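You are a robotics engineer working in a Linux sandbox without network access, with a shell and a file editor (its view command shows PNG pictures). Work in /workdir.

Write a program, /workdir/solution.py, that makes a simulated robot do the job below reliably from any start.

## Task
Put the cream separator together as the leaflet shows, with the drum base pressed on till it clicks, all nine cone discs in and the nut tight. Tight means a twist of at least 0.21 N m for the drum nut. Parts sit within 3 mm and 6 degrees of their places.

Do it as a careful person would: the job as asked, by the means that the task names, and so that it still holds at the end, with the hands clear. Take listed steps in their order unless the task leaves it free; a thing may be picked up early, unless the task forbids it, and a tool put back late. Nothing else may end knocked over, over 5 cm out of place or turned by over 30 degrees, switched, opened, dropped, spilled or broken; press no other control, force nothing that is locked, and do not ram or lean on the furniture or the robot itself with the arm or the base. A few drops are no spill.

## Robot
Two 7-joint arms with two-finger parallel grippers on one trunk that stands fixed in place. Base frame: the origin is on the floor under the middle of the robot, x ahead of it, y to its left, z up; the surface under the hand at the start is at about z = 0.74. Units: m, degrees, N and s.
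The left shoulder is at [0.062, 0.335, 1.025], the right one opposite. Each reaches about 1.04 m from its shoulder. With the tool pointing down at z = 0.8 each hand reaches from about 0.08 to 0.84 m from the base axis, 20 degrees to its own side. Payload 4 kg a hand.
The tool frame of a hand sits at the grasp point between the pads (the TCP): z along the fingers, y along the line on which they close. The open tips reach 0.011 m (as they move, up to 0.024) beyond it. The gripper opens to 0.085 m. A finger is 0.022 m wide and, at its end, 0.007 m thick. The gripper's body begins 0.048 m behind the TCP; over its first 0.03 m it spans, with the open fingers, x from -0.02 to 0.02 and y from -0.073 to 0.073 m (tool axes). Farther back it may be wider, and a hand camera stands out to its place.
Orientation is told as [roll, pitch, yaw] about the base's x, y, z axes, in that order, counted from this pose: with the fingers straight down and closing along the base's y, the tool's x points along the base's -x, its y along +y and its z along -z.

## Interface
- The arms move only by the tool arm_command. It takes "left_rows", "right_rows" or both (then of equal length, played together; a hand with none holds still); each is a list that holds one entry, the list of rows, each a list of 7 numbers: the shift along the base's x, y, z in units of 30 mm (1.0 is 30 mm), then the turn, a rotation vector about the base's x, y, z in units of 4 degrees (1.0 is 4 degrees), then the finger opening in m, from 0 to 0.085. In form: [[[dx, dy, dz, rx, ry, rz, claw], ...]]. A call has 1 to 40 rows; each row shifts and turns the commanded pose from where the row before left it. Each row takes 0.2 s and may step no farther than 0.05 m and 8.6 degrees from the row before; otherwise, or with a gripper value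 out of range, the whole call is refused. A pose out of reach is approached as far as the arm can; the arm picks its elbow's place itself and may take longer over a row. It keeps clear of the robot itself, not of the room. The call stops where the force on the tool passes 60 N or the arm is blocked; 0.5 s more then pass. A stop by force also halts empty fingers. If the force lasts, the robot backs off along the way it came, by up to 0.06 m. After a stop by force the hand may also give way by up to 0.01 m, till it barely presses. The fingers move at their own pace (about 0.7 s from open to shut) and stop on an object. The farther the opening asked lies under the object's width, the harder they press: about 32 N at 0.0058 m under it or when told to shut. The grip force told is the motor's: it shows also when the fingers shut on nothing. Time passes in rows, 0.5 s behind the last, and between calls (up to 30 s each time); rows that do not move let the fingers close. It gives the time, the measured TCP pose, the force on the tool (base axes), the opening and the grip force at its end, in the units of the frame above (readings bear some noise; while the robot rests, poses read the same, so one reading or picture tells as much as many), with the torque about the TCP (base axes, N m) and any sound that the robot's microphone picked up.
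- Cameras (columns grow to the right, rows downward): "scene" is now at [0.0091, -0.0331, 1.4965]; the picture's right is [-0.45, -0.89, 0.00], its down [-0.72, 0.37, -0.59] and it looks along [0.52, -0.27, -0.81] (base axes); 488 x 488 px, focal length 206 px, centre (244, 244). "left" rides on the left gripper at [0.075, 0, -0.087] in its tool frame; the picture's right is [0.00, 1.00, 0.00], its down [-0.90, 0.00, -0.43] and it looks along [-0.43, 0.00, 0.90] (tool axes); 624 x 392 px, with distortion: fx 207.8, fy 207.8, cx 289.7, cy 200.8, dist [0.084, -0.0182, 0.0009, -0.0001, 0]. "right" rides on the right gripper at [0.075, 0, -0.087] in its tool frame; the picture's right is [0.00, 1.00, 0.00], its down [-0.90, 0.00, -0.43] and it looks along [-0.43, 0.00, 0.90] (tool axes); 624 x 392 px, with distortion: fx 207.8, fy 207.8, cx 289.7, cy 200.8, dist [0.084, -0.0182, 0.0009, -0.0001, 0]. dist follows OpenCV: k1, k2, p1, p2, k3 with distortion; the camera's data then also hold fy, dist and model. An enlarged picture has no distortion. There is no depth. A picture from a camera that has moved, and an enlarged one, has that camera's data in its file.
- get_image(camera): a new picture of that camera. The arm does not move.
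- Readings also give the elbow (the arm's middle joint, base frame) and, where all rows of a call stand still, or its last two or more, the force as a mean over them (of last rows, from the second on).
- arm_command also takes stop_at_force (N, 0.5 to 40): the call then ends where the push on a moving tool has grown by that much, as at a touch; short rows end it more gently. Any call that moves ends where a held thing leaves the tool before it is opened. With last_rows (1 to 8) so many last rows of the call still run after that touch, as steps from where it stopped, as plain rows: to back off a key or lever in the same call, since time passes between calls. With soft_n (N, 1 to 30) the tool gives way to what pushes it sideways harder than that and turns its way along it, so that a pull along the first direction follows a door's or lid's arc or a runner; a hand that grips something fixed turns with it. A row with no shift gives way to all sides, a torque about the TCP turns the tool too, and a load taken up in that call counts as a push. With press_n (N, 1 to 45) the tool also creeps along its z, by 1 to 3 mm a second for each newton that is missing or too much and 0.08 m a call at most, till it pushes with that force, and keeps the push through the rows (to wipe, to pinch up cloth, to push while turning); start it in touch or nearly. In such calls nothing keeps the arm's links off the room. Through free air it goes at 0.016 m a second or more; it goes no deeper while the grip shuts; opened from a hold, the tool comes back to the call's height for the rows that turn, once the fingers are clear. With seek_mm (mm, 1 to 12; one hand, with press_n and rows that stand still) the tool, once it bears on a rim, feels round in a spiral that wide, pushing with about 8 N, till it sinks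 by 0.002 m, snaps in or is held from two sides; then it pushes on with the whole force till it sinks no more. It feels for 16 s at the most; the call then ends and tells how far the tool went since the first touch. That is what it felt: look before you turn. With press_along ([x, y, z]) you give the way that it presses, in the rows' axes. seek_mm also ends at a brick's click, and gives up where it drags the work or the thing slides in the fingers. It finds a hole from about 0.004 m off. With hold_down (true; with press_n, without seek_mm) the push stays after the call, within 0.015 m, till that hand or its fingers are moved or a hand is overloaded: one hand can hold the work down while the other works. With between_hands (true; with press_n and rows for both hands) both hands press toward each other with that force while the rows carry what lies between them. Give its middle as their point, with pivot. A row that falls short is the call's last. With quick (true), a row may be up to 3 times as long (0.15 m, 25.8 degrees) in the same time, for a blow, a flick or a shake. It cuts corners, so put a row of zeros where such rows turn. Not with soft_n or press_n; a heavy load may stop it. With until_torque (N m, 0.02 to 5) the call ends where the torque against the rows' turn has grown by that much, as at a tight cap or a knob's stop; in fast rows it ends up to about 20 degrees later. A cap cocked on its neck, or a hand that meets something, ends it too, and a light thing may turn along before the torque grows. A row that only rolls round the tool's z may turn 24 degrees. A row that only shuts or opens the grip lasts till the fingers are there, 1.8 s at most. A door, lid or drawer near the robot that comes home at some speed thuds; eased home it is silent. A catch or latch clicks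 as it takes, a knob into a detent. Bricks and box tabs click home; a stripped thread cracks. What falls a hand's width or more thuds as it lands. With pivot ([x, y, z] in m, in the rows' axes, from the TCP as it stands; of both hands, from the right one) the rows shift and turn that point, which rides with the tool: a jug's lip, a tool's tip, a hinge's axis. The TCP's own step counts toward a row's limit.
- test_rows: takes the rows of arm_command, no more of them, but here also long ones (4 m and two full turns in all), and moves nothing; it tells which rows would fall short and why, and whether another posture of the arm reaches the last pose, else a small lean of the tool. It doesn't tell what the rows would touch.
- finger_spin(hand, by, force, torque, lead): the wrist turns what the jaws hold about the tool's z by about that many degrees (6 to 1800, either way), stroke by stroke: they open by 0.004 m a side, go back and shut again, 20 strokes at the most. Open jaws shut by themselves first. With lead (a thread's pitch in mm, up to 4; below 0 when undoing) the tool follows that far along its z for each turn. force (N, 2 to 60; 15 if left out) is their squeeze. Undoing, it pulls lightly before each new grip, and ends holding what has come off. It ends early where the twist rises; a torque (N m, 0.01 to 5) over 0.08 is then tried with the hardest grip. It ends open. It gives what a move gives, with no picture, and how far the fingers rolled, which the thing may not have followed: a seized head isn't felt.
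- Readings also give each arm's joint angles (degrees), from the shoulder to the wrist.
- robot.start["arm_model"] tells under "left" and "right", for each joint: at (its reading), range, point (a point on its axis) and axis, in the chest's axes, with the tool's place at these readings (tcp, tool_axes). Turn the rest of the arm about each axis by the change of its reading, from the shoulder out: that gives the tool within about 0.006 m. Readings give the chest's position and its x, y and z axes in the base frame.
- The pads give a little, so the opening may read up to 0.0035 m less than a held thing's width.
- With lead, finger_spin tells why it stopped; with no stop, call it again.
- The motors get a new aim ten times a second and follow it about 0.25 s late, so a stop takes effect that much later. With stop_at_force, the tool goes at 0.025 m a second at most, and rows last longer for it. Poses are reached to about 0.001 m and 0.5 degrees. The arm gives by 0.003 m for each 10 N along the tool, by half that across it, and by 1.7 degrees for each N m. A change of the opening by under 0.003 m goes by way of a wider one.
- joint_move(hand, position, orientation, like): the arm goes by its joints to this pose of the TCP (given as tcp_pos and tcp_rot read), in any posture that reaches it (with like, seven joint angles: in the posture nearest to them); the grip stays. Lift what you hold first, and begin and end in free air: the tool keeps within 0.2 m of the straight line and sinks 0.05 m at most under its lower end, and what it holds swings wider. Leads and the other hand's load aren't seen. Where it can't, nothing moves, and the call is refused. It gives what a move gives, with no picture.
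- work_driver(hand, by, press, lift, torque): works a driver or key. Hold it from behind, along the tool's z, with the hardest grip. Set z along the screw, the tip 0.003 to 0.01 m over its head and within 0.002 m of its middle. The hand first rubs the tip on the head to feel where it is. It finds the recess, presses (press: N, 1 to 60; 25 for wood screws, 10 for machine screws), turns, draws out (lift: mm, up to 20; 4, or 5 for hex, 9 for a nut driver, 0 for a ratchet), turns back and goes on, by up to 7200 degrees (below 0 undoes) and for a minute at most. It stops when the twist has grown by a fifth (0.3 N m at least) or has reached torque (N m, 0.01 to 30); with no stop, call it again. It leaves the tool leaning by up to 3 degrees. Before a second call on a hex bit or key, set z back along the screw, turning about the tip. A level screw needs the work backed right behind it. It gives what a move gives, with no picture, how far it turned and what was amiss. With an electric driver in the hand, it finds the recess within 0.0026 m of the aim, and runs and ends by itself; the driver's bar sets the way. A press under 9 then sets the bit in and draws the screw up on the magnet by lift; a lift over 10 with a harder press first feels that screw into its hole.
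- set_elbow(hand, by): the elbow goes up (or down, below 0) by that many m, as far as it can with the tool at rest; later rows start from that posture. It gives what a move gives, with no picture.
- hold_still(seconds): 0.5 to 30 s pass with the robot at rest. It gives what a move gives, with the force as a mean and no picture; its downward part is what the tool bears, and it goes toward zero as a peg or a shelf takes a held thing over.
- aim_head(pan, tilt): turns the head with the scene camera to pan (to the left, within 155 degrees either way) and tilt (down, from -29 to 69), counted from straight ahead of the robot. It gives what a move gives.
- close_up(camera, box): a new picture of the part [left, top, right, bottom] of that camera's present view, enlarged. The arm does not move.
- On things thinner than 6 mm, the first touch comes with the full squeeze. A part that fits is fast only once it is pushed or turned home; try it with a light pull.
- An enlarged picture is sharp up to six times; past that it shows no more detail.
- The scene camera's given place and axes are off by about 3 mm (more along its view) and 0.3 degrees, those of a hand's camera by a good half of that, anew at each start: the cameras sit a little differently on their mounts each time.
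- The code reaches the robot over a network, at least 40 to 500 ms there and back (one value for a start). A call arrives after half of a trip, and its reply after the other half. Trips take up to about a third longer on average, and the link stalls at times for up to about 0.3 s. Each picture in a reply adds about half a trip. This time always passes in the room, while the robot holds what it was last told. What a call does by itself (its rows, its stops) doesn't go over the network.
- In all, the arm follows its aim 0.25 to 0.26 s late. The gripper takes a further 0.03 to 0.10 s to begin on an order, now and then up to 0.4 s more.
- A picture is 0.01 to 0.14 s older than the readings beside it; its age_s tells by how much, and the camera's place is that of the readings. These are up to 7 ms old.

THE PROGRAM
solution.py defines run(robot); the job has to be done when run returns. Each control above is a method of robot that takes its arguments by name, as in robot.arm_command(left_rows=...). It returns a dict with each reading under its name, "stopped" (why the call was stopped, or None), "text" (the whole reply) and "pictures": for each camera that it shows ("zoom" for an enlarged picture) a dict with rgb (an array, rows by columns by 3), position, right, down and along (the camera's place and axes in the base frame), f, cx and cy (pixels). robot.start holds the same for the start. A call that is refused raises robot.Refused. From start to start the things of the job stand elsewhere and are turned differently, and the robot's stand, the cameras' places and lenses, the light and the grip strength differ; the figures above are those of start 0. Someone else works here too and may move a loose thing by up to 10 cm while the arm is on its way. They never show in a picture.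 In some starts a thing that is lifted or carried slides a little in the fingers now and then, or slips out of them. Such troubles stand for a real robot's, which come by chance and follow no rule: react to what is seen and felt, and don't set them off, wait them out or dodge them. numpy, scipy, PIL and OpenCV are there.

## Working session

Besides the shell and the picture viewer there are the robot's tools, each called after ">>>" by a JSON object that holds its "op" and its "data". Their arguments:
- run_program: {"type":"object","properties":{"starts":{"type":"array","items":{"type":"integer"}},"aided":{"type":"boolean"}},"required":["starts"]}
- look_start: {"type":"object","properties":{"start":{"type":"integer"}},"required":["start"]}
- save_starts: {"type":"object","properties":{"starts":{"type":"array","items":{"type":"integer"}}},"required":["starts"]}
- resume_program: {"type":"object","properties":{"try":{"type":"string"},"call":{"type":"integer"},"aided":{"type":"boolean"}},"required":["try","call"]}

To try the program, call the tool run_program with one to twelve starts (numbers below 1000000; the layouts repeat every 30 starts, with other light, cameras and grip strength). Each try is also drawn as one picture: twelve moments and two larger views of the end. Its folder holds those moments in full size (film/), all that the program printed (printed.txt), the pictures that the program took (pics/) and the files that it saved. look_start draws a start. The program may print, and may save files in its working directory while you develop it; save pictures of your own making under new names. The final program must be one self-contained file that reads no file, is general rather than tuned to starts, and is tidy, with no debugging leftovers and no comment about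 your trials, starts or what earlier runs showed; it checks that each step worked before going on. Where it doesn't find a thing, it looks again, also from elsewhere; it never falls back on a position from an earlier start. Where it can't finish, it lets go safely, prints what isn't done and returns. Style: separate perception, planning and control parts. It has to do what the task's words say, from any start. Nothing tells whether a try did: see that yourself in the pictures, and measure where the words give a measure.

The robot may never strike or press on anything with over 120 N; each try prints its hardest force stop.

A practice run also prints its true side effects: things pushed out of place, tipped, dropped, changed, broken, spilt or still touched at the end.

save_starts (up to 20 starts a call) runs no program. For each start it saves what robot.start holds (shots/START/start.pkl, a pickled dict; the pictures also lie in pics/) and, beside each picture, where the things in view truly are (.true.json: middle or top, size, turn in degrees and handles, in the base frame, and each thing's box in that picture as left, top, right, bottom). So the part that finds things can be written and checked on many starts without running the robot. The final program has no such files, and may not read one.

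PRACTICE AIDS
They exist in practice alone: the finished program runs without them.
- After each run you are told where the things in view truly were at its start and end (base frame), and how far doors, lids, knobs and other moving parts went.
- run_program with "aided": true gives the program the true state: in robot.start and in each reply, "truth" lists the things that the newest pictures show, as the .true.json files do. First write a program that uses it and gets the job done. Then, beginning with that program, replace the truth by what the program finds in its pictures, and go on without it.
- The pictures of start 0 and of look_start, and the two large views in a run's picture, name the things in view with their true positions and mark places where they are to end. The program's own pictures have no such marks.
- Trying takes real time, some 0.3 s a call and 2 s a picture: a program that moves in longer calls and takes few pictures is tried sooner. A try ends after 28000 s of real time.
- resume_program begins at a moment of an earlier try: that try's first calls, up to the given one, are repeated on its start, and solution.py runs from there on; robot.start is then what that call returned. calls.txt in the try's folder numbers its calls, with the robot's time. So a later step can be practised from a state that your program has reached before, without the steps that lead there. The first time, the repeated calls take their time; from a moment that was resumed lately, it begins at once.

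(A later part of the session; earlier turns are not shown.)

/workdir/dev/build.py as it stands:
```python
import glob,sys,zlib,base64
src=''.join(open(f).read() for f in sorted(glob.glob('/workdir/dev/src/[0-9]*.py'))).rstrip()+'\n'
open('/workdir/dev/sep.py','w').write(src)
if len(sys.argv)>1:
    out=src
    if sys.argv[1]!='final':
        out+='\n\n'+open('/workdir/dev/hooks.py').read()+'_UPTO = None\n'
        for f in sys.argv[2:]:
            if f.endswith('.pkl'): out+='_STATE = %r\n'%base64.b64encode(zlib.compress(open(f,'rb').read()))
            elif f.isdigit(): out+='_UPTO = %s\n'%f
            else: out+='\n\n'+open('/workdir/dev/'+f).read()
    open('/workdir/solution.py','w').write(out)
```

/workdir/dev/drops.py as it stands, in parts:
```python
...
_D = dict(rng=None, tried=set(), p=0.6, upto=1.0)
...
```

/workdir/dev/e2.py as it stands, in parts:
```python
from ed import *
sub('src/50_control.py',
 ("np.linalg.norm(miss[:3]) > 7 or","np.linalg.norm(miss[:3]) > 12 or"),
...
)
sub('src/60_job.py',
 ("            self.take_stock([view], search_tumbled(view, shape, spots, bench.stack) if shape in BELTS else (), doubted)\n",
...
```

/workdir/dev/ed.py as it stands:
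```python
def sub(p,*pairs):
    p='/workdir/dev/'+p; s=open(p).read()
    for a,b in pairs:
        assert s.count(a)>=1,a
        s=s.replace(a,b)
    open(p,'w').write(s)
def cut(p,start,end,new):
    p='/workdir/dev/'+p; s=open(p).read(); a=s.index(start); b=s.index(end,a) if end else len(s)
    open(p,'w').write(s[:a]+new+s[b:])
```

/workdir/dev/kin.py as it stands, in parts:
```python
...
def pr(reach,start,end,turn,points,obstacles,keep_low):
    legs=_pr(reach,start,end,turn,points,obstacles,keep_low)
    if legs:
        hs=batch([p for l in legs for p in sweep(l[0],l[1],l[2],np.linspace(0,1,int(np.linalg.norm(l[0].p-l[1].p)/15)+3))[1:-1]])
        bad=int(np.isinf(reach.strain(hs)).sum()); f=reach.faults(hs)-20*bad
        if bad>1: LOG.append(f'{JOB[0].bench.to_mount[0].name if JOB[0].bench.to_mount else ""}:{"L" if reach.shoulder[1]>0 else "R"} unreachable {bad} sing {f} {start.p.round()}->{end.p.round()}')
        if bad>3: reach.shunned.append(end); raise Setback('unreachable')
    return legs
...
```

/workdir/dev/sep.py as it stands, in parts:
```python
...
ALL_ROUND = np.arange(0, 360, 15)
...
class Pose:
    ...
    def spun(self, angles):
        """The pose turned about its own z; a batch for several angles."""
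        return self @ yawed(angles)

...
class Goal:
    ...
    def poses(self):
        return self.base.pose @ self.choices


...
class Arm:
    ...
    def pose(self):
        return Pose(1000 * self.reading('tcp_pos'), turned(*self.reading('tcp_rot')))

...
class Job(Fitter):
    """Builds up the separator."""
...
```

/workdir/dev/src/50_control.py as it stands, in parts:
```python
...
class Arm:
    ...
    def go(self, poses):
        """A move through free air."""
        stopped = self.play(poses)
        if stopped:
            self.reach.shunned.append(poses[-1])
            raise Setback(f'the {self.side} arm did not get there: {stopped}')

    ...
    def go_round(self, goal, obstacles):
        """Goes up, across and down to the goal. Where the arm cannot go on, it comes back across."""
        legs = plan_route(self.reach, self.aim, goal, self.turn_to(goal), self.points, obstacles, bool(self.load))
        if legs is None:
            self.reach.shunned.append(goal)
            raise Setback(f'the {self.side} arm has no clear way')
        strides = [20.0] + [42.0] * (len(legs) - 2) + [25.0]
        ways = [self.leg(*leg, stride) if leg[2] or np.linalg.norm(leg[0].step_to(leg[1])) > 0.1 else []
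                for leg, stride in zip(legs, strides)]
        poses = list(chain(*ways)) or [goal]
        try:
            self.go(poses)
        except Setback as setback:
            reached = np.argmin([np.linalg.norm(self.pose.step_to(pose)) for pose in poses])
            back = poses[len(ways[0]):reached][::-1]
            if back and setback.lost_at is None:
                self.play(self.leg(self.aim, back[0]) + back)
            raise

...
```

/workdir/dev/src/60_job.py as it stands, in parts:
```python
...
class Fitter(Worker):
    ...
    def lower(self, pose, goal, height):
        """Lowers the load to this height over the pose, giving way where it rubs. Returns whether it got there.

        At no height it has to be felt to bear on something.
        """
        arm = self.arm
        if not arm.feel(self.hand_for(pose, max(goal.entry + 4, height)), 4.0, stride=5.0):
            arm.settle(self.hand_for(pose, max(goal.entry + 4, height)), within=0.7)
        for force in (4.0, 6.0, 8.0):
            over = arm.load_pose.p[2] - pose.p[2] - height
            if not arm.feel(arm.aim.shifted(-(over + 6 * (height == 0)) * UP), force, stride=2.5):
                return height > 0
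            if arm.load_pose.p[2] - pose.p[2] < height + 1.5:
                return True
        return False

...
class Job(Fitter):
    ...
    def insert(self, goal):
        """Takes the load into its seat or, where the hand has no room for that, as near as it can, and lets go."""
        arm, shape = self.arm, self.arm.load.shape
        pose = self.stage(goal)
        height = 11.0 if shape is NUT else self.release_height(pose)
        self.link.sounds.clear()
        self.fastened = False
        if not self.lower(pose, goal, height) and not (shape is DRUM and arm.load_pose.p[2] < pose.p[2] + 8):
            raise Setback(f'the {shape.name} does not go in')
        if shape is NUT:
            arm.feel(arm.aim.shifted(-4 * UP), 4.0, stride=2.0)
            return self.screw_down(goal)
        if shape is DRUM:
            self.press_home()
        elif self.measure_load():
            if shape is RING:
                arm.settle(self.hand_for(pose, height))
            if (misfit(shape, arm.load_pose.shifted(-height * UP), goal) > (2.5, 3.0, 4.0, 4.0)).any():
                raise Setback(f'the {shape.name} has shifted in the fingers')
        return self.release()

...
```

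```bash
cd /workdir/dev; python3 - <<'E'
from ed import *
sub('src/50_control.py',("self.reach.shunned.append(poses[-1])","self.reach.shunned += poses[-1].spun(ALL_ROUND[::6])"),("self.reach.shunned.append(goal)","self.reach.shunned += goal.spun(ALL_ROUND[::6])"))
sub('kin.py',("reach.shunned.append(end)","reach.shunned+=end.spun(ALL_ROUND[::6])"))
E
cd ../runs; for s in 31 34; do echo "=== $s"; for n in $(grep -n '^!! Set' 024_start$s/log.txt | cut -d: -f1); do sed -n "$((n-14)),$((n+10))p" 024_start$s/log.txt | cut -c1-230; echo ...; done; done
```

```text
=== 31
   fit measure_load [330] float (514.9,-142.3,905.3 t0.1 h-1.8) step [ 0.1 -0.3  0.   0.2  0.3  0. ] m0.72 s0.33
   fit measure_load [330] float (514.9,-142.3,905.3 t0.2 h-1.9) step [ 0.1 -0.3  0.   0.2  0.3  0. ] m0.73 s0.33
331 923s e>let_go>set_fingers>command  r [ 515.7 -142.   943.2] [   0    0 -107] F [ 0.3 -0.4  0.1] w22.7 q [-5 86  3 64 49]  
332 925s t>release>rise>glide>command  r [ 515.9 -141.6  975. ] [   0    0 -107] F [-0.8 -0.2  0. ] w22.7 q [-5 82  2 70 49]  
333 926s on_stack>set_fingers>command  r [ 515.9 -141.7  974.8] [   0    0 -107] F [-0.4 -0.2  0. ] w85.3 q [-5 82  2 70 49]  
   fit locate_on_stack [334] float (515.1,-142.4,905.2 t0.2 h178.0) step [ 1.  -0.2 -0.1 -0.1  0.1 -0. ] m0.92 s0.47
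## placed float (-2.2,2.2,165.2 t0.0 h-0.0) right
== checkpoint 334 bowl
335 931s ine_up>travel>travel>command  r [ 646.1 -330.3  893.5] [   0    0 -105] F [-0.1 -0.1  1.2] w70.4 q [-4 68  3 67 73]  
   fit measure [336] bowl (576.5,-308.9,748.3 t0.1 h-0.0) step [ 1.3  2.1 -2.1  0.4  0.2 -0. ] m0.98 s0.95
337 932s tch>take>grasp>glide>command  r [ 648.3 -328.   877.3] [   0    0 -105] F [ 0.  -0.1  1. ] w15.3 q [-4 69  3 65 73]  
338 935s etch>take>grasp>feel>command  r [ 647.8 -328.   822.4] [   0    0 -105] F [0.3 0.2 0.4] w15.3 q [-4 72  4 58 72] {'stop_at_force': 5.0} 
339 936s ke>grasp>set_fingers>command  r [ 647.9 -327.6  823.3] [   0    0 -105] F [-0.1  0.4  0.8] w5.7 q [-4 72  3 59 72]  
340 937s ke>grasp>set_fingers>command  r [ 647.5 -328.2  822.3] [   0    0 -105] F [ 0.1  0.2 -0.5] w16.1 q [-4 72  4 58 72]  
!! Setback: the fingers missed the bowl.
341 938s et_clear>set_fingers>command  r [ 647.5 -328.2  822.4] [   0    0 -105] F [ 0.6  0.  -0.5] w20.0 q [-4 72  4 58 72]  
342 940s get_clear>rise>glide>command  r [ 648.6 -327.8  863.6] [   0    0 -105] F [ 0.   0.1 -0.9] w20.0 q [-3 69  2 64 73]  
== checkpoint 342 bowl
343 943s ine_up>travel>travel>command  r [ 501.2 -309.3  893.7] [  0   0 -90] F [0.3 0.5 0. ] w70.3 q [ -9 100   5  52  83]  
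   fit measure [344] bowl (577.0,-310.0,747.8 t0.0 h-0.0) step [ 0.5 -1.1 -0.5 -0.  -0.1 -0. ] m0.97 s0.92
345 945s tch>take>grasp>glide>command  r [ 503.2 -310.3  878.1] [  0   0 -90] F [ 0.3  0.2 -0.7] w16.1 q [ -9 101   6  49  82]  
346 948s etch>take>grasp>feel>command  r [ 503.4 -310.4  822.2] [  0   0 -90] F [-0.6  0.7  0.2] w16.1 q [ -8 105   7  41  81] {'stop_at_force': 5.0} 
347 949s ke>grasp>set_fingers>command  r [ 503.9 -310.   822.7] [  0   0 -90] F [ 0.8 -0.7  0.7] w3.0 q [ -8 105   7  40  81]  
348 955s >stage>travel>travel>command  r [ 440.8 -139.  1027.3] [  0   0 -92] F [ 0.8  0.6 -1.7] w2.7 q [-14  89   5  73  57]  
   fit measure_load [349] bowl (510.8,-142.7,950.5 t1.9 h-2.8) step [-2.8 -1.  -2.   0.   1.8 -0.8] m0.85 s0.77
...
372 994s ut_down>lower>settle>command  r [ 460.7 -525.8  800. ] [  0 -18 180] F [0.  0.8 0.6] w34.2 q [ 8 87  1 63 23]  
373 997s >put_down>lower>feel>command  r [ 460.3 -525.9  774.8] [  0 -18 180] F [0.  0.1 0.6] w34.2 q [ 8 88  1 60 22] {'stop_at_force': 4.0} stopped in row 13 (right hand): TOUCH; 
374 998s e>let_go>set_fingers>command  r [ 460.5 -526.   774.9] [  0 -18 180] F [ 0.3 -0.2  1.1] w43.2 q [ 8 88  1 60 22]  
375 1000s n>release>rise>glide>command  r [ 460.4 -527.1  830.9] [  0 -18 180] F [ 0.7 -0.4  0.8] w43.2 q [ 8 86  2 67 23]  
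376 1003s ine_up>travel>travel>command  r [ 466.8 -526.1  842.7] [   0  -48 -180] F [ 1.8 -0.1 -0.2] w70.2 q [ 11  51   6 108  22]  
   fit measure [377] plug (383.6,-526.2,757.0 t93.2 h-179.8) step [ 0.7  0.1  0.4 -0.2  0.4 -0.1] m0.94 s0.76
378 1004s new>take>grasp>glide>command  r [ 467.  -525.7  826.9] [  0 -48 180] F [0.  0.1 1.2] w43.1 q [ 11  51   6 107  21]  
379 1007s anew>take>grasp>feel>command  r [ 466.6 -525.9  776.3] [  0 -48 180] F [ 0.4 -0.2  1. ] w43.1 q [ 11  50   5 103  20] {'stop_at_force': 5.0} 
380 1008s ew>take>grasp>settle>command  r [ 466.6 -526.   776.6] [   0  -48 -180] F [-0.4  0.7  0.2] w43.1 q [ 11  50   5 103  20]  
381 1009s ew>take>grasp>settle>command  r [ 466.5 -525.9  776.5] [   0  -48 -180] F [-0.4 -0.1  0.8] w43.1 q [ 11  50   5 103  20]  
382 1010s ew>take>grasp>settle>command  r [ 467.7 -526.1  776.3] [   0  -48 -180] F [-0.4  0.2 -0.3] w43.1 q [ 11  50   5 103  20]  
383 1012s anew>take>grasp>feel>command  r [ 467.6 -527.1  770.8] [  0 -48 180] F [ 0.5 -0.2  0.6] w43.1 q [ 11  49   5 104  20] {'stop_at_force': 2.5} stopped in row 6 (right hand): TOUCH; 
384 1013s ke>grasp>set_fingers>command  r [ 468.2 -526.1  771.6] [  0 -48 180] F [0.3 1.3 2.9] w34.1 q [ 11  49   5 104  20]  
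385 1017s >stage>travel>travel>command  r [ 467.9 -527.4  938.6] [  0 -25 180] F [0.3 0.2 3.4] w25.5 q [ 9 70  4 91 23]  stopped in row 11 (right hand): the held thing left the tool; the commanded pose is now the measured one
!! Setback: the plug left the fingers.
386 1018s et_clear>set_fingers>command  r [ 467.1 -527.2  933.9] [  0 -26 180] F [-0.6 -0.4 -0.3] w29.6 q [ 9 70  4 91 23]  
== checkpoint 386 plug
387 1022s to_see>travel>travel>command  r [ 447.4 -527.6 1016.5] [  0  -1 180] F [-0.1  0.  -0.4] w85.0 q [ 7 89 -2 73 29]  
389 1029s to_see>travel>travel>command  r [ 415.1 -397.7  853.4] [  0   0 180] F [-0.7  1.1 -0.3] w85.0 q [  2 118  -1  38  12]  
391 1035s to_see>travel>travel>command  r [ 361.6 -430.2  854.5] [ 0  0 60] F [ 1.  -0.1  0.2] w85.0 q [ 35 127 -20  37 -79]  
   fit make_out [390, 392] plug (398.0,-519.2,757.2 t93.1 h172.7) step [ 0.7  1.  -9.1 -0.1 -6.1  0.4] m0.88 s0.90
   fit make_out [390, 392] plug (398.0,-519.2,757.2 t93.1 h172.6) step [-0. -0.  0.  0. -0.  0.] m0.88 s0.90
   fit make_out [390, 392] plug (479.7,-529.2,753.5 t87.3 h167.6) step [ 2.5  1.3  0.2  0.8  4.7 -1.8] m0.41 s0.89
   fit make_out [390, 392] plug (479.7,-529.1,753.5 t87.2 h164.6) step [ 0.   0.  -0.   0.2  0.1 -0. ] m0.41 s0.89
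   fit make_out [390, 392] plug (398.0,-519.2,757.2 t93.0 h172.4) step [ 0.4  4.   3.8  0.1  1.  -1.9] m0.88 s0.90
...
=== 34
337 905s tch>take>grasp>glide>command  r [ 609.1 -672.4  827.4] [   0  -45 -123] F [0.2 0.1 1.2] w43.0 q [24 42 21 83 69]  
338 908s etch>take>grasp>feel>command  r [ 609.3 -672.4  776.2] [   0  -45 -123] F [ 0.5  0.6 -0.6] w43.0 q [24 42 20 80 66] {'stop_at_force': 5.0} 
339 909s etch>take>grasp>feel>command  r [ 610.  -672.5  771.3] [   0  -45 -123] F [1.  0.5 0.7] w43.0 q [23 42 20 79 66] {'stop_at_force': 2.5} stopped in row 6 (right hand): TOUCH; 
340 911s ke>grasp>set_fingers>command  r [ 608.7 -671.9  771.9] [   0  -45 -123] F [-0.9  0.5  2.8] w34.0 q [23 43 20 79 66]  
341 921s >stage>travel>travel>command  r [ 533.4 -231.2 1097. ] [  0  45 180] F [-0.5  0.5 -0.1] w34.0 q [  7 116  34  27 -47]  
342 922s >stage>travel>travel>command  r [ 533.8 -230.3 1097.3] [  0  45 180] F [ 0.2 -0.5 -0.1] w34.0 q [  7 116  34  27 -47]  
   fit measure_load [343] plug (553.9,-230.7,1012.6 t0.3 h-0.1) step [ 1.3 -0.5 -1.9 -0.7  0.   0. ] m0.67 s0.62
   fit measure_load [343] plug (554.0,-230.1,1010.2 t1.5 h0.2) step [ 1.4  0.  -4.2  1.1  0.4  0.4] m0.71 s0.56
   fit follow_stack [343] bowl (553.5,-232.0,921.9 t0.0 h179.6) step [ 0.2 -0.4  0.3 -0.   0.  -0. ] m0.98 s0.66
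344 923s t>insert>stage>glide>command  r [ 533.2 -231.8 1099.4] [ -1  45 179] F [-0.6  0.2 -0.4] w34.0 q [  7 116  34  27 -47]  
345 926s nt>insert>lower>feel>command  r [ 533.2 -232.1 1035. ] [ -1  45 179] F [-0.3  0.7 -0.2] w34.0 q [  8 124  56  17 -71] {'stop_at_force': 4.0} 
346 929s nt>insert>lower>feel>command  r [ 532.7 -231.6 1014. ] [ -1  45 179] F [-0.2  0.3  0.5] w34.0 q [ 10 127  70  14 -86] {'stop_at_force': 4.0} stopped in row 10 (right hand): TOUCH; 
   fit measure_load [347] plug (552.8,-231.7,929.2 t0.2 h-0.7) step [-0.2 -0.2 -0.1 -0.1  0.2 -0.1] m0.76 s0.60
   fit measure_load [347] plug (552.4,-231.6,927.8 t0.8 h-0.6) step [-0.6 -0.  -1.5  0.3  0.8 -0. ] m0.82 s0.56
!! Setback: the plug has shifted in the fingers.
348 932s get_clear>rise>glide>command  r [ 533.  -231.3 1098.8] [ -1  45 179] F [-0.8  0.1  0.3] w34.0 q [  6 116  34  27 -47]  
== checkpoint 348 plug
349 934s >stage>travel>travel>command  r [ 533.  -231.7 1100.3] [ -1  46 179] F [-0.1 -0.1  0.3] w34.0 q [  6 117  36  26 -49]  
   fit measure_load [350] plug (554.9,-231.8,1014.0 t1.2 h-0.4) step [ 0.7  0.  -0.5 -1.1 -0.4 -0.2] m0.66 s0.57
   fit measure_load [350] plug (554.9,-231.8,1014.0 t1.3 h-0.4) step [ 0.7  0.  -0.4 -1.2 -0.5 -0.3] m0.68 s0.56
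   fit follow_stack [350] bowl (552.9,-231.8,921.8 t0.0 h179.6) step [-0.6  0.1  0.3 -0.   0.   0. ] m0.97 s0.65
351 935s t>insert>stage>glide>command  r [ 532.5 -233.5 1101.6] [ -2  46 179] F [ 0.5  0.1 -0.2] w34.0 q [  7 117  33  26 -46]  
352 938s nt>insert>lower>feel>command  r [ 533.  -232.8 1037.9] [ -2  45 179] F [ 0.4 -0.1 -0.8] w34.0 q [  7 124  54  16 -68] {'stop_at_force': 4.0} 
353 939s >insert>lower>settle>command  r [ 532.3 -233.5 1038.7] [ -2  45 178] F [-0.4 -0.1 -0.3] w34.0 q [  7 125  53  15 -68]  
354 942s nt>insert>lower>feel>command  r [ 531.8 -233.  1013.9] [ -2  45 178] F [-0.2 -0.1  0.7] w34.0 q [ 10 128  72  12 -87] {'stop_at_force': 4.0} stopped in row 11 (right hand): TOUCH; 
...
```

```bash
cd /workdir/runs; tail -14 024_start34/log.txt | cut -c1-200; echo; n=$(grep -n 'checkpoint.*plug' 024_start37/log.txt | head -1 | cut -d: -f1); sed -n "$n,\$p" 024_start37/log.txt | grep -v 'settle\|set_fingers' | cut -c1-200 | sed -n '18,100p'
```

```text
351 935s t>insert>stage>glide>command  r [ 532.5 -233.5 1101.6] [ -2  46 179] F [ 0.5  0.1 -0.2] w34.0 q [  7 117  33  26 -46]  
352 938s nt>insert>lower>feel>command  r [ 533.  -232.8 1037.9] [ -2  45 179] F [ 0.4 -0.1 -0.8] w34.0 q [  7 124  54  16 -68] {'stop_at_force': 4.0} 
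353 939s >insert>lower>settle>command  r [ 532.3 -233.5 1038.7] [ -2  45 178] F [-0.4 -0.1 -0.3] w34.0 q [  7 125  53  15 -68]  
354 942s nt>insert>lower>feel>command  r [ 531.8 -233.  1013.9] [ -2  45 178] F [-0.2 -0.1  0.7] w34.0 q [ 10 128  72  12 -87] {'stop_at_force': 4.0} stopped in row 11 (right hand): TOUCH; 
   fit measure_load [355] plug (551.8,-231.6,929.4 t1.0 h-0.1) step [-0.7 -0.2  2.1  0.9  0.   0.2] m0.80 s0.60
   fit measure_load [355] plug (551.6,-231.3,928.4 t1.5 h-0.1) step [-0.8  0.   1.1  1.3  0.3  0.2] m0.83 s0.56
356 944s e>let_go>set_fingers>command  r [ 531.7 -234.1 1014. ] [ -2  45 178] F [-0.9  0.2  0.5] w42.8 q [ 10 128  72  12 -87]  
357 945s t>release>rise>glide>command  r [ 532.  -233.5 1056.7] [ -2  45 178] F [0.3 0.3 0.7] w42.8 q [  6 122  44  18 -58]  
358 946s on_stack>set_fingers>command  r [ 532.  -233.5 1056.7] [ -2  45 178] F [-0.8 -0.2 -0.2] w85.1 q [  6 122  44  18 -58]  
   fit locate_on_stack [359] plug (551.8,-231.8,930.8 t0.1 h179.9) step [-1.1  0.  -0.8 -0.1  0.1  0.3] m0.92 s0.55
## placed plug (1.1,-0.9,190.8 t0.0 h0.3) right
360 953s persist>park>travel>command  r [ 289.3 -660.3 1150.1] [   0    0 -130] F [-0.6 -0.1 -0.3] w85.1 q [ 97  75  27 100  80]  
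361 955s sist>park>travel>raise_elbow set_elbow r [ 289.3 -659.5 1149.7] [   0    0 -130] F [-0.4  0.2 -0.2] w85.1 q [138  75   9  94  99] {'by': 0.035662764602968994} 
!! The separator is put together.

448 1363s anew>take>grasp>feel>command  r [ 562.9 -538.8  774.6] [   0  -48 -119] F [-0.5  0.6  0.7] w42.7 q [21 67 24 73 52] {'stop_at_force': 5.0} 
452 1368s anew>take>grasp>feel>command  r [ 563.2 -540.   771.1] [   0  -48 -119] F [ 0.9 -0.1  0.1] w42.7 q [21 67 24 72 51] {'stop_at_force': 2.5} stopped in row 7 (right hand): TOUCH; 
454 1380s >stage>travel>travel>command  r [ 527.3 -393.1 1050.9] [   0   15 -161] F [-0.9  0.4  0.2] w34.1 q [ 17  92 -14  63  40]  
455 1385s >stage>travel>travel>command  r [ 484.7 -223.8 1098.1] [ -1  45 178] F [-0.3 -0.1  0. ] w34.1 q [-26 120  29  28 -46]  
   fit measure_load [456] plug (505.3,-222.7,1013.1 t1.0 h-1.0) step [ 2.   0.9 -1.6  0.5 -0.3 -0.1] m0.74 s0.65
   fit measure_load [456] plug (505.3,-222.7,1011.2 t0.8 h-1.0) step [ 2.   0.8 -3.4  0.4  0.1 -0.2] m0.72 s0.65
   fit follow_stack [456] bowl (504.5,-223.0,921.7 t0.0 h179.2) step [ 0.5 -0.2  0.2 -0.  -0.  -0. ] m0.96 s0.63
457 1387s t>insert>stage>glide>command  r [ 485.  -223.  1100.2] [  0  45 180] F [ 0.2 -0.2  1.4] w34.1 q [-27 120  30  29 -47]  
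458 1391s nt>insert>lower>feel>command  r [ 484.6 -221.8 1035.4] [  0  45 180] F [ 0.  -0.1 -1. ] w34.1 q [-36 128  59  22 -78] {'stop_at_force': 4.0} 
460 1395s nt>insert>lower>feel>command  r [ 484.2 -222.7 1014.2] [  0  45 180] F [0.4 0.9 0.9] w34.1 q [-36 131  73  22 -92] {'stop_at_force': 4.0} stopped in row 10 (right hand): TOUCH; 
   fit measure_load [461] plug (503.7,-222.9,928.2 t0.6 h-0.8) step [-0.7  0.1 -0.9  0.1  0.7  0.2] m0.85 s0.57
!! Setback: the plug has shifted in the fingers.
462 1398s get_clear>rise>glide>command  r [ 484.  -222.3 1098.7] [  0  45 180] F [-0.1  0.2  0.2] w34.1 q [-28 120  30  29 -47]  
== checkpoint 462 plug
463 1400s >stage>travel>travel>command  r [ 485.1 -222.4 1099.3] [  1  45 180] F [-0.2  0.7  0.1] w34.1 q [-28 120  31  29 -48]  
   fit measure_load [464] plug (505.9,-223.1,1012.9 t0.5 h-0.9) step [ 0.5 -0.2 -0.6 -0.2 -0.5 -0.1] m0.74 s0.65
   fit measure_load [464] plug (505.9,-223.1,1012.6 t0.5 h-0.9) step [ 0.5 -0.2 -0.9 -0.2 -0.4 -0.1] m0.75 s0.65
   fit follow_stack [464] bowl (504.1,-223.1,921.5 t0.0 h179.2) step [-0.5 -0.1 -0.1 -0.   0.  -0. ] m0.96 s0.63
465 1402s t>insert>stage>glide>command  r [ 484.  -223.3 1100.7] [  0  45 179] F [0.7 0.3 0.1] w34.1 q [-27 120  29  29 -46]  
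466 1406s nt>insert>lower>feel>command  r [ 484.1 -223.6 1037.9] [  0  45 179] F [-0.1  0.3 -0.7] w34.1 q [-36 128  56  21 -75] {'stop_at_force': 4.0} 
467 1409s nt>insert>lower>feel>command  r [ 484.2 -222.8 1014.2] [  0  45 179] F [0.5 0.  3. ] w34.1 q [-37 131  74  21 -94] {'stop_at_force': 4.0} 
!! Setback: the plug does not go in.
468 1411s get_clear>rise>glide>command  r [ 483.4 -223.2 1097.9] [  0  45 179] F [0.1 0.2 0.3] w34.1 q [-28 120  29  28 -46]  
== checkpoint 468 plug
469 1419s t_down>travel>travel>command  r [ 565.2 -536.1  817.5] [   0  -48 -120] F [-0.2  0.   0. ] w34.1 q [-9 66 48 86 40]  
   fit measure_load [470] plug (523.7,-609.2,802.6 t92.6 h-114.2) step [ 1.8  2.9  0.9  0.2 -0.3 -0.2] m0.91 s0.63
471 1421s _back>put_down>glide>command  r [ 564.  -539.2  816.2] [  -1  -49 -119] F [ 0.5  0.2 -0.8] w34.1 q [-9 66 48 86 41]  
472 1423s >put_down>lower>feel>command  r [ 564.3 -539.3  796.3] [   0  -49 -119] F [-0.4 -0.6 -0.1] w34.1 q [-8 66 48 84 40] {'stop_at_force': 4.0} 
475 1428s >put_down>lower>feel>command  r [ 563.1 -538.1  773.6] [   0  -49 -119] F [ 0.8 -0.8  0.4] w34.1 q [-9 65 49 84 38] {'stop_at_force': 4.0} 
477 1432s n>release>rise>glide>command  r [ 563.4 -538.   828.2] [   0  -49 -119] F [1.  0.2 0.1] w42.9 q [-10  66  48  87  41]  
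479 1441s to_see>travel>travel>command  r [ 491.5 -244.4 1111. ] [   0    0 -120] F [-0.6 -0.9  0.1] w85.2 q [-27  73   9  89  41]  
   fit locate_on_stack [480] plug (506.0,-223.9,932.0 t2.2 h177.9) step [ 1.9 -0.8  0.4 -2.1 -0.4 -1.3] m0.32 s0.56
481 1450s to_see>travel>travel>command  r [ 624.6 -238.6 1080.7] [  0 -15  75] F [-0.4  0.3  0.3] w85.2 q [   6   56  -18   87 -104]  
   fit locate_on_stack [480, 482] plug (506.6,-222.9,932.0 t2.7 h179.6) step [ 2.6  0.3  0.4  1.1 -2.5  0.5] m0.21 s0.70
483 1455s to_see>travel>travel>command  r [ 390.9 -281.9 1074.4] [  0   0 135] F [-0.6 -0.2  0.3] w85.2 q [ -3  98   0  79 -54]  
   fit locate_on_stack [480, 482, 484] plug (506.4,-223.2,932.0 t2.1 h176.8) step [ 2.4 -0.   0.4  0.4 -2.1 -2.4] m0.16 s0.71
   fit locate_on_stack [480, 482, 484] plug (500.7,-224.6,929.1 t8.2 h-175.8) step [-3.4 -1.5 -2.5 -5.1  6.5  5.3] m0.19 s0.67
   fit locate_on_stack [480, 482, 484] plug (512.5,-229.7,939.8 t10.4 h-179.2) step [ 8.4 -6.6 -1.8 -6.8 -7.9  1.1] m0.10 s0.83
   fit locate_on_stack [480, 482, 484] plug (507.8,-220.6,951.7 t4.0 h178.7) step [ 3.8  2.5 -4.9 -1.  -3.8 -0.5] m0.11 s0.82
   fit locate_on_stack [480, 482, 484] plug (507.3,-222.3,945.7 t3.3 h177.3) step [ 3.2  0.8 -1.8  0.8 -3.2 -1.9] m0.11 s0.82
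   fit locate_on_stack [480, 482, 484] plug (500.7,-224.6,929.0 t8.3 h-176.5) step [-0.   0.  -0.  -0.1  0.1 -0.7] m0.18 s0.67
485 1461s to_see>travel>travel>command  r [ 468.5  -80.8 1148.3] [   0    0 -180] F [ 0.3  0.1 -0.5] w85.2 q [-17  58   8  99 -37]  
487 1469s to_see>travel>travel>command  r [ 492.5 -244.5 1187. ] [  0 -15  60] F [-0.2 -0.7  0.7] w85.2 q [   7   70  -14   91 -122]  
489 1478s to_see>travel>travel>command  r [ 624.  -319.7 1187.7] [   0   15 -106] F [-0.3 -0.2 -0.1] w85.2 q [-27  26   4 111  68]  
490 1481s to_see>travel>travel>command  r [ 624.9 -319.1 1134.8] [   0   15 -105] F [-1.1  0.1  0.3] w85.2 q [-28  43   3  98  71]  
492 1488s ine_up>travel>travel>command  r [ 562.1 -539.5  843.7] [   0  -48 -120] F [ 0.   0.6 -0.4] w70.5 q [-2 66 43 85 44]  
   fit measure [493] plug (521.4,-610.6,756.8 t93.1 h-118.6) step [ 0.1  0.6 -2.8  0.1 -0.2 -0.3] m0.96 s0.77
494 1490s tch>take>grasp>glide>command  r [ 564.5 -538.8  826.1] [   0  -48 -120] F [ 0.5  0.  -0.7] w43.2 q [-2 66 43 84 43]  
495 1493s etch>take>grasp>feel>command  r [ 563.3 -539.   776. ] [   0  -48 -120] F [-1.1  0.2 -0.3] w43.2 q [-3 66 44 81 40] {'stop_at_force': 5.0} 
497 1496s etch>take>grasp>feel>command  r [ 564.1 -539.2  770.9] [   0  -48 -120] F [-0.3 -0.1  0.3] w43.2 q [-3 66 44 80 40] {'stop_at_force': 2.5} stopped in row 7 (right hand): TOUCH; 
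499 1508s >stage>travel>travel>command  r [ 530.8 -405.4 1061.5] [   0   10 -158] F [0.2 0.  0.7] w34.1 q [-11  84  -2  70  33]  
500 1513s >stage>travel>travel>command  r [ 486.7 -223.2 1096.9] [ -1  45 179] F [0.7 0.3 0.1] w34.1 q [-52 120   8  24 -25]  
   fit measure_load [501] plug (506.6,-223.0,1012.1 t0.7 h-0.8) step [ 1.  -0.8 -2.6 -0.6 -0.5 -0.2] m0.74 s0.60
   fit measure_load [501] plug (506.8,-222.6,1005.3 t0.8 h-0.6) step [ 1.2 -0.4 -9.3  0.4  0.7 -0.1] m0.75 s0.65
   fit follow_stack [501] bowl (503.8,-222.6,921.4 t0.0 h179.2) step [-0.3  0.5 -0.1 -0.   0.  -0. ] m0.93 s0.63
502 1515s t>insert>stage>glide>command  r [ 485.2 -222.9 1099.1] [ -2  44 178] F [-0.2 -0.6  0.1] w34.1 q [-50 119   7  25 -24]  
503 1519s nt>insert>lower>feel>command  r [ 483.8 -222.6 1037.7] [ -2  44 178] F [ 0.  -1.2 -0.8] w34.1 q [-75 128  18  12 -36] {'stop_at_force': 4.0} 
506 1524s nt>insert>lower>feel>command  r [ 485.1 -222.9 1018. ] [ -1  44 179] F [ 0.  -0.6  0.8] w34.1 q [-89 130  18   8 -36] {'stop_at_force': 4.0} stopped in row 10 (right hand): TOUCH; 
   fit measure_load [507] plug (503.5,-222.4,930.2 t1.1 h-0.8) step [-0.5  0.1 -2.8  0.7  0.9  0. ] m0.81 s0.65
   fit measure_load [507] plug (503.5,-222.4,930.0 t1.1 h-0.8) step [-0.5  0.1 -3.   0.7  0.9  0. ] m0.82 s0.65
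509 1528s t>release>rise>glide>command  r [ 485.8 -223.6 1056.4] [ -1  44 179] F [ 1.2  0.5 -0.4] w42.8 q [-66 125  16  17 -33]  
   fit locate_on_stack [511] plug (503.5,-222.4,931.1 t0.0 h179.2) step [-0.2  0.3 -0.5 -0.  -0.   0. ] m0.90 s0.57
## placed plug (-0.6,-1.7,191.1 t0.0 h0.0) right
512 1536s persist>park>travel>command  r [ 287.9 -661.3 1149.9] [   0    0 -130] F [ 0.  -0.1 -0.5] w85.3 q [ 31  74  -6  95 112]  
!! The separator is put together.
```

```bash
cd /workdir/runs; s=19; for n in $(grep -n '^!! Set' 024_start$s/log.txt | cut -d: -f1 | head -2); do sed -n "$((n-22)),$((n+10))p" 024_start$s/log.txt | cut -c1-200; echo ...; done
```

```text
56 198s t>insert>stage>glide>command  r [ 501.  -131.9  930.8] [  2  10 180] F [0.4 0.  0.1] w70.0 q [-15  98  18  50 -42]  
57 201s nt>insert>lower>feel>command  r [ 500.9 -131.3  867.5] [  2  10 180] F [ 0.5 -0.6  0.5] w70.0 q [-14 103  22  41 -46] {'stop_at_force': 4.0} 
58 203s nt>insert>lower>feel>command  r [ 500.7 -131.9  852.2] [  2  10 180] F [ 0.3 -0.5 -0.1] w70.0 q [-13 104  23  38 -47] {'stop_at_force': 4.0} 
   fit measure_load [59] sealing ring (503.2,-131.9,841.2 t0.2 h-0.5) step [ 0.  -0.1  0.3 -0.   0.1 -0. ] m0.82 s0.72
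   fit measure_load [59] sealing ring (503.2,-131.9,841.2 t0.2 h-0.5) step [ 0.  -0.1  0.3 -0.   0.1 -0. ] m0.82 s0.72
60 204s e>let_go>set_fingers>command  r [ 500.9 -131.9  852.7] [  2  10 180] F [ 0.1 -0.2 -1.3] w74.2 q [-13 104  23  38 -47]  
61 207s t>release>rise>glide>command  r [ 500.4 -130.9  935.8] [  2  10 180] F [-0.6 -0.8  0.2] w74.2 q [-16  98  18  51 -42]  
62 208s on_stack>set_fingers>command  r [ 500.3 -130.9  935.6] [  2  10 180] F [ 0.  -0.3  0.1] w85.3 q [-16  98  18  51 -42]  
   fit locate_on_stack [63] sealing ring (502.9,-132.6,809.7 t4.3 h179.3) step [-0.4 -1.2  3.1 -4.1  1.3 -0. ] m0.89 s0.80
64 210s to_see>travel>travel>command  r [ 476.8 -129.7  920.1] [  0   0 180] F [-0.6 -0.1  0.4] w85.3 q [-19  94  11  58 -35]  
   fit locate_on_stack [63, 65] sealing ring (502.9,-132.6,809.6 t4.1 h179.3) step [-0.4 -1.1  3.  -3.9  1.1 -0. ] m0.89 s0.80
66 217s to_see>travel>travel>command  r [ 424.1 -225.   885.8] [  0   0 -60] F [-0.9 -0.5 -0.3] w85.3 q [-50 112  30  51  73]  
67 219s ee>travel>travel>raise_elbow set_elbow r [ 424.2 -225.2  885.8] [  0   0 -60] F [-0.4 -0.3 -0.6] w85.3 q [-26 112  14  46  90] {'by': 0.026374913048269263} 
   fit locate_on_stack [63, 65, 68] sealing ring (502.8,-132.5,809.0 t4.3 h179.3) step [-0.5 -1.1  2.4 -4.1  1.4  0. ] m0.85 s0.80
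69 225s to_see>travel>travel>command  r [544.1 -16.9 886.4] [0 0 0] F [ 0.2 -0.3  0.6] w85.3 q [-36  70  28  70 128]  
70 226s ee>travel>travel>raise_elbow set_elbow r [544.1 -16.7 886.7] [0 0 0] F [-0.1  0.  -0.5] w85.3 q [-19  70  15  66 137] {'by': 0.020723958067994545} 
   fit locate_on_stack [63, 65, 68, 71] sealing ring (502.8,-132.5,808.9 t4.5 h179.3) step [-0.5 -1.   2.3 -4.3  1.1  0. ] m0.85 s0.79
   fit locate_on_stack [63, 65, 68, 71] sealing ring (502.8,-132.5,808.9 t4.6 h179.3) step [-0.5 -1.   2.3 -4.4  1.2  0. ] m0.86 s0.79
   fit locate_on_stack [63, 65, 68, 71] sealing ring (502.8,-132.5,808.9 t4.6 h179.3) step [-0.5 -1.  -7.7 -4.4  1.2 -0. ] m0.86 s0.79
   fit locate_on_stack [63, 65, 68, 71] sealing ring (505.0,-130.9,819.4 t3.2 h179.4) step [  1.7   0.5 -12.1  -1.6  -2.8   0.1] m0.43 s0.78
   fit locate_on_stack [63, 65, 68, 71] sealing ring (507.1,-129.7,850.3 t4.2 h179.2) step [ 3.8  1.7 -1.1 -2.9  3.1 -0. ] m0.24 s0.85
   fit locate_on_stack [63, 65, 68, 71] sealing ring (502.8,-132.5,808.9 t4.6 h179.3) step [ 0.  0.  0. -0.  0. -0.] m0.86 s0.79
!! Setback: the sealing ring does not sit right.
== checkpoint 71 sealing ring
72 236s >touch>travel>travel>command  r [ 492.8 -163.3  941.6] [   0    0 -108] F [ 0.6 -0.4  0. ] w0.0 q [ 6 92 -3 61 54]  
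73 240s unt>nudge>touch>feel>command  r [ 491.6 -163.2  845.3] [   0    0 -108] F [ 0.1 -0.5  1.2] w0.0 q [  6 100  -5  46  56] {'stop_at_force': 4.0} 
74 243s unt>nudge>touch>feel>command  r [ 493.4 -163.2  838. ] [   0    0 -108] F [-0.2 -1.2  1.2] w0.0 q [  6 100  -5  45  56] {'stop_at_force': 2.5} stopped in row 8 (right hand): TOUCH; 
75 245s st>mount>nudge>press>command  r [ 494.2 -161.1  837.9] [   0    0 -108] F [-0.6 -2.4  4.3] w0.0 q [  6 100  -4  45  55] {'press_n': 3.0, 'press_along': [0, 0, -1]} 
76 248s unt>nudge>rise>glide>command  r [ 494.3 -159.9  940.6] [   0    0 -108] F [ 0.4 -0.1 -0.1] w0.0 q [ 6 92 -3 61 54]  
77 250s on_stack>set_fingers>command  r [ 494.4 -159.9  940.4] [   0    0 -108] F [-0.1  0.6 -0.3] w85.2 q [ 6 92 -3 61 54]  
   fit locate_on_stack [78] sealing ring (502.8,-132.2,806.9 t0.8 h179.4) step [-0.5 -0.7  0.4 -0.7  0.2 -0. ] m0.80 s0.79
## placed sealing ring (0.5,0.9,66.9 t0.0 h-0.0) right
== checkpoint 78 cone disc
...
221 563s ine_up>travel>travel>command  l [605.9  60.3 873.8] [  0   0 150] F [ 0.3 -0.3 -0.4] w70.4 q [ 33  63 -27  72  20]  
   fit measure [222] top disc (606.5,59.3,765.6 t0.1 h-0.0) step [-0.1 -1.6  0.9 -0.3 -0.3 -0. ] m0.97 s1.00
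223 565s tch>take>grasp>glide>command  l [605.5  59.  860.3] [  0   0 150] F [0.2 0.  0.9] w44.5 q [ 33  65 -27  70  20]  
224 568s etch>take>grasp>feel>command  l [606.6  58.7 804.9] [  0   0 150] F [ 0.3 -0.4  0.7] w44.5 q [ 31  68 -28  63  21] {'stop_at_force': 5.0} 
225 570s ke>grasp>set_fingers>command  l [606.4  58.5 805.1] [  0   0 150] F [-0.2  0.2  0. ] w27.1 q [ 31  68 -28  63  21]  
226 575s >stage>travel>travel>command  l [ 502.9 -132.3  959.6] [  0   0 150] F [0.4 1.3 0.4] w27.1 q [ 34  44 -26  88  -4]  
   fit measure_load [227] top disc (502.1,-132.2,919.6 t0.2 h-0.4) step [-0.9 -0.7 -0.5  0.1 -0.1  0.1] m0.85 s0.70
   fit measure_load [227] top disc (502.1,-132.2,919.6 t0.2 h-0.5) step [-0.9 -0.7 -0.5  0.1 -0.1  0. ] m0.84 s0.70
   fit follow_stack [227] drum base (502.4,-131.8,801.4 t0.0 h179.4) step [-0.1  0.   0.1 -0.   0.  -0. ] m0.93 s0.38
228 577s t>insert>stage>glide>command  l [ 503.8 -131.4  959.4] [  0   0 150] F [-1.1 -0.9 -0.7] w27.1 q [ 34  44 -26  88  -4]  
229 579s nt>insert>lower>feel>command  l [ 502.8 -132.   931. ] [  0   0 150] F [-0.1  0.  -0.8] w27.1 q [ 34  48 -26  84  -3] {'stop_at_force': 4.0} 
230 583s nt>insert>lower>feel>command  l [ 503.4 -131.5  889.6] [  0   0 149] F [-0.7 -0.5  0.7] w27.1 q [ 34  53 -28  78  -1] {'stop_at_force': 4.0} stopped in row 19 (left hand): TOUCH; 
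   fit measure_load [231] top disc (502.3,-131.4,849.6 t0.2 h-0.9) step [-0.3  0.1 -0.1  0.2  0.3  0. ] m0.78 s0.59
   fit measure_load [231] top disc (502.3,-131.4,849.6 t0.2 h-1.0) step [-0.3  0.1 -0.1  0.2  0.3 -0. ] m0.78 s0.60
232 585s e>let_go>set_fingers>command  l [ 503.4 -131.4  889.5] [  0   0 149] F [0.2 0.  0.8] w35.5 q [ 34  53 -28  78  -1]  
233 587s t>release>rise>glide>command  l [ 503.6 -132.   940.7] [  0   0 149] F [-0.2  0.1  1.1] w35.5 q [ 34  47 -26  85  -3]  
234 588s on_stack>set_fingers>command  l [ 503.5 -132.   940.7] [  0   0 149] F [-0.1 -0.3  0. ] w85.0 q [ 34  47 -26  85  -3]  
   fit locate_on_stack [235] top disc (502.5,-131.4,849.6 t0.2 h179.4) step [0.  0.4 0.1 0.2 0.1 0. ] m0.91 s0.85
## placed top disc (0.0,-0.3,109.6 t0.0 h0.0) left
== checkpoint 235 drum hood
236 593s ine_up>travel>travel>command  l [339.4 206.3 903.9] [  0   0 150] F [-1.   0.   0.6] w70.4 q [ 44 125 -13  46  21]  
   fit measure [237] drum hood (342.6,207.2,746.2 t1.7 h-0.0) step [ 3.1 -0.2 -2.  -0.4 -1.4 -0. ] m0.09 s0.78
!! Setback: the drum hood is not where it was.
238 594s et_clear>set_fingers>command  l [339.5 206.2 904.1] [  0   0 150] F [-0.7  0.   0.1] w74.6 q [ 44 125 -13  46  21]  
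== checkpoint 238 drum hood
239 598s to_see>travel>travel>command  l [ 350.1  201.  1022.7] [  0   0 150] F [ 0.  -0.8 -0.5] w85.2 q [ 43 109  -3  69  10]  
   fit still_there [240] bowl (595.5,-305.9,748.2 t0.3 h0.0) step [0. 0. 0. 0. 0. 0.] m0.00 s0.00
   fit still_there [240] float chamber (645.7,-523.4,748.2 t0.3 h0.0) step [0. 0. 0. 0. 0. 0.] m0.00 s0.00
   fit still_there [240] cream spout (468.0,-504.8,748.3 t0.3 h-134.0) step [0. 0. 0. 0. 0. 0.] m0.00 s0.00
   fit still_there [240] milk spout (387.2,-332.6,748.2 t0.3 h155.5) step [0. 0. 0. 0. 0. 0.] m0.00 s0.00
   fit still_there [240] float (638.5,-67.0,740.8 t1.6 h0.0) step [0. 0. 0. 0. 0. 0.] m0.00 s0.00
   fit still_there [240] drum nut (340.1,-156.5,746.9 t1.0 h0.0) step [0. 0. 0. 0. 0. 0.] m0.00 s0.00
   fit still_there [240] plug (460.0,-642.0,740.0 t0.3 h90.8) step [0. 0. 0. 0. 0. 0.] m0.00 s0.00
...
```

```bash
cd /workdir/dev; python3 - <<'E'
from ed import *
sub('src/60_job.py',("> (2.5, 3.0, 4.0, 4.0)","> (2.5, 5.0, 4.0, 4.0)"),("6 * (height == 0)","9 * (height == 0)"))
E
cat drops.py; cat z1.py; cat nonut.py; tail -20 hooks.py
```

```text
# forced drops at a random point of the carry; parts that cannot be recovered are skipped
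_D = dict(rng=None, tried=set(), p=0.6, upto=1.0)
_travel0 = Arm.travel
def _travel_drop(self, goal, obstacles):
    job = _JOB[0]
    if job is None or not self.load or 'stage' not in _where(): return _travel0(self, goal, obstacles)
    if _D['rng'] is None: _D['rng'] = np.random.default_rng(int(abs(job.bench.stack[0].pose.p[1]) * 1000))
    key = len(ORDER) - len(job.bench.to_mount), len(ORDER)
    first = key not in _D['tried']; _D['tried'].add(key)
    if not first or _D['rng'].random() > _D['p']: return _travel0(self, goal, obstacles)
    legs = plan_route(self.reach, self.aim, goal, self.turn_to(goal), self.points, obstacles, True)
    strides = [20.0] + [42.0] * (len(legs) - 2) + [25.0]
    poses = [pose for leg, stride in zip(legs, strides) if leg[2] or np.linalg.norm(leg[0].step_to(leg[1])) > 0.1 for pose in self.leg(*leg, stride)]
    k = int(_D['rng'].integers(1, len(poses)))
    if _D.get('zone'):
        d = [np.linalg.norm(((q @ self.load.pose).p - job.bench.stack[0].pose.p)[:2]) for q in poses]
        ks = [i for i in range(1, len(poses) - 1) if 8 < d[i] < 62] or [len(poses) - 3]
        k = int(_D['rng'].choice(ks))
    if k > 36:
        self.play(poses[:k - 20]); poses = poses[k - 20:]; k = 20
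    way = [self.aim, *poses[:k + 2]]
    rows = [[*map(float, a.step_to(b) / (30, 30, 30, 4, 4, 4)), float(self.opening if i < k else min(self.width + 5, 85)) / 1000] for i, (a, b) in enumerate(zip(way, way[1:]))]
    _p('!! DROP', self.load.shape.name, 'row', k, 'of', len(poses), _ps(way[k] @ self.load.pose))
    self.opening = min(self.width + 5, 85)
    self.link.call('arm_command', **{f'{self.side}_rows': [rows]})
    self.aim = self.pose
    lost, self.load = Thing(self.load.shape, self.load_pose), None
    raise Setback(f'the {lost.shape.name} left the fingers', lost.middle)
Arm.travel = _travel_drop
def _skip(job):
    global ORDER
    i = len(job.bench.stack) - 1; shape = ORDER[i]
    ORDER = ORDER[:i] + ORDER[i + 1:]
    extra = [t for t in job.bench.loose if t.shape is shape][job.bench.to_mount.count(shape):]
    job.bench.fixtures += extra; job.bench.loose = [t for t in job.bench.loose if t not in extra]; job.lost_at = None
class _Skipped(Exception): pass
_insert0 = Job.insert
def _insert_nonut(self, goal):
    if self.arm.load.shape is not NUT: return _insert0(self, goal)
    self.stage(goal); self.put_back(); raise _Skipped()
Job.insert = _insert_nonut
def _only(job, shapes):
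    global ORDER
    ORDER = tuple(shapes)
    keep = []
    for t in sorted(job.bench.loose, key=lambda t: np.linalg.norm(t.pose.p - job.bench.stack[0].pose.p)):
        (keep if ORDER.count(t.shape) > sum(k.shape is t.shape for k in keep) else job.bench.fixtures).append(t)
    job.bench.loose = keep
def _setup(job): pass
def run(robot):
    try:
        if _STATE: job = _restore(robot, _STATE)
        else:
            job = Job(robot)
            job.persist(job.get_ready)
            _setup(job)
        while job.bench.to_mount and len(job.bench.stack) - 1 < (_UPTO or 99):
            shape = job.bench.to_mount[0]
            try: job.persist(job.mount, tries=7)
            except _Skipped: _skip(job)
            except Exception as e:
                _p(_tb.format_exc() if not isinstance(e, Setback) else '', '!! GAVE UP', shape.name); _print('GAVE UP', shape.name, repr(e))
                if shape in (DRUM, MILK_SPOUT, CREAM_SPOUT, CHAMBER, BOWL) or _D.get('zone'): raise
                job.give_up(); _skip(job)
        _checkpoint(job, 'end')
        job.park(job.arm)
    except Exception as e:
        _p(_tb.format_exc()); _print('FAILED', repr(e)); _pk.dump(_FITS, open('fits.pkl', 'wb'))
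def _setup(job):
    _D.update(zone=True, p=1.0)
    if job.bench.stack[0].pose.p[1] > -120:
        _only(job, (MILK_SPOUT, CREAM_SPOUT, CHAMBER, FLOAT, BOWL, PLUG))
    else:
        _D['p'] = 0.75
        _only(job, (DRUM, RING, *[DISC] * 9, TOP_DISC, HOOD))
_m5 = Job.mount
def _skip_nut(self):
    if self.bench.to_mount[0] is NUT:
        self.bench.fixtures += [t for t in self.bench.loose if t.shape is NUT]
        self.bench.loose = [t for t in self.bench.loose if t.shape is not NUT]
        self.bench.stack.append(Thing(NUT, self.bench.stack[1].pose.shifted(20 * UP)))
    else:
        _m5(self)
Job.mount = _skip_nut
def _restore(robot, blob):
    n, tag, st = _pk.loads(_z.decompress(_b64.b64decode(blob))); st = _dec(st); _N[0] = n
    job = object.__new__(Job); job.link = Link(robot); job.arms = {}; job.bench = st['bench']; job.fastened = False; job.__dict__.update(st['extra']); job.random = np.random.default_rng(0); job.link.sounds = st.get('sounds', [])
    if 'left_tcp_pos' not in robot.start: job.link.call('hold_still', seconds=0.5)
    for s, d in st['arms'].items():
        a = object.__new__(Arm); a.__dict__.update(d); a.reach.__dict__.setdefault('shunned', []); a.__dict__.setdefault('swung', False); a.link = job.link; a.lens['rgb'] = np.zeros((392, 624, 3), np.uint8); job.arms[s] = a
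    job.arm = job.arms[st['arm']]
    return job
_mount = Job.mount
def _mount_logged(self):
    _JOB[0] = self; _checkpoint(self, self.bench.to_mount[0].name)
    _mount(self)
    t = self.bench.stack[-1]; b = self.bench.stack[0]; rel = b.pose.inverse @ t.pose
    _p('## placed', t.shape.name, _ps(rel), self.arm.side)
Job.mount = _mount_logged
_print = print
def print(*a):
    _p('!!', *a); _print(*a)
    if _sys.exc_info()[0] not in (None, Setback): _p(_tb.format_exc()); _print('EXCEPTION')
_STATE = None
```

```bash
cd /workdir/runs; for s in 31 37 19; do grep -B3 'left the fingers' 024_start$s/log.txt | grep 'left the tool' | cut -c1-200; done; for d in 020* 023* 024*; do echo $d $(grep -c 'left the fingers' $d/log.txt) $(grep 'left the fingers\|not where\|not as it' $d/log.txt | cut -c13- | tr '\n' ' '); done
```

```text
385 1017s >stage>travel>travel>command  r [ 467.9 -527.4  938.6] [  0 -25 180] F [0.3 0.2 3.4] w25.5 q [ 9 70  4 91 23]  stopped in row 11 (right hand): the held thing left the tool; the commanded pos
139 392s >stage>travel>travel>command  r [ 501.4 -220.6  929.6] [   0    0 -150] F [ 0.8 -0.1  0.5] w49.4 q [-33  94  18  61   0]  heard: thud stopped in row 29 (right hand): the held thing left the t
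292 898s >stage>travel>travel>command  r [ 464.4 -299.   830.5] [   0    0 -155] F [0.9 0.2 4.2] w0.0 q [ 21 113 -17  39  37]  stopped in row 12 (right hand): the held thing left the tool; the command
020_start8 0
020_start9 0 the plug is not where it was.
023_start14 0 the plug is not where it was.
023_start15 0 the milk spout is not where it was.
023_start16 0 the drum nut is not where it was. the drum nut is not where it was. the drum nut is not where it was.
023_start17 0
024_start18 0
024_start19 1 the drum hood is not where it was. the milk spout left the fingers.
024_start30 0
024_start31 1 the plug left the fingers.
024_start32 0
024_start33 0
024_start34 0
024_start35 0
024_start36 0
024_start37 1 the cone disc left the fingers.
024_start42 0
024_start43 0
```

```bash
cd /workdir/dev; cat > mix.py <<'E'
Job.insert = _insert0
def _setup(job):
    p = job.bench.stack[0].pose.p[:2]
    natural = any(np.linalg.norm(p - q) < 4 for q in ((488, -280), (608, -281), (414, -177), (497, -275)))
    _D['p'] = 0.0 if natural else 0.35
E
python3 build.py dev drops.py mix.py; python3 -m pyflakes sep.py 2>/dev/null; awk 'length>120' sep.py
```

```text
(no output)
```

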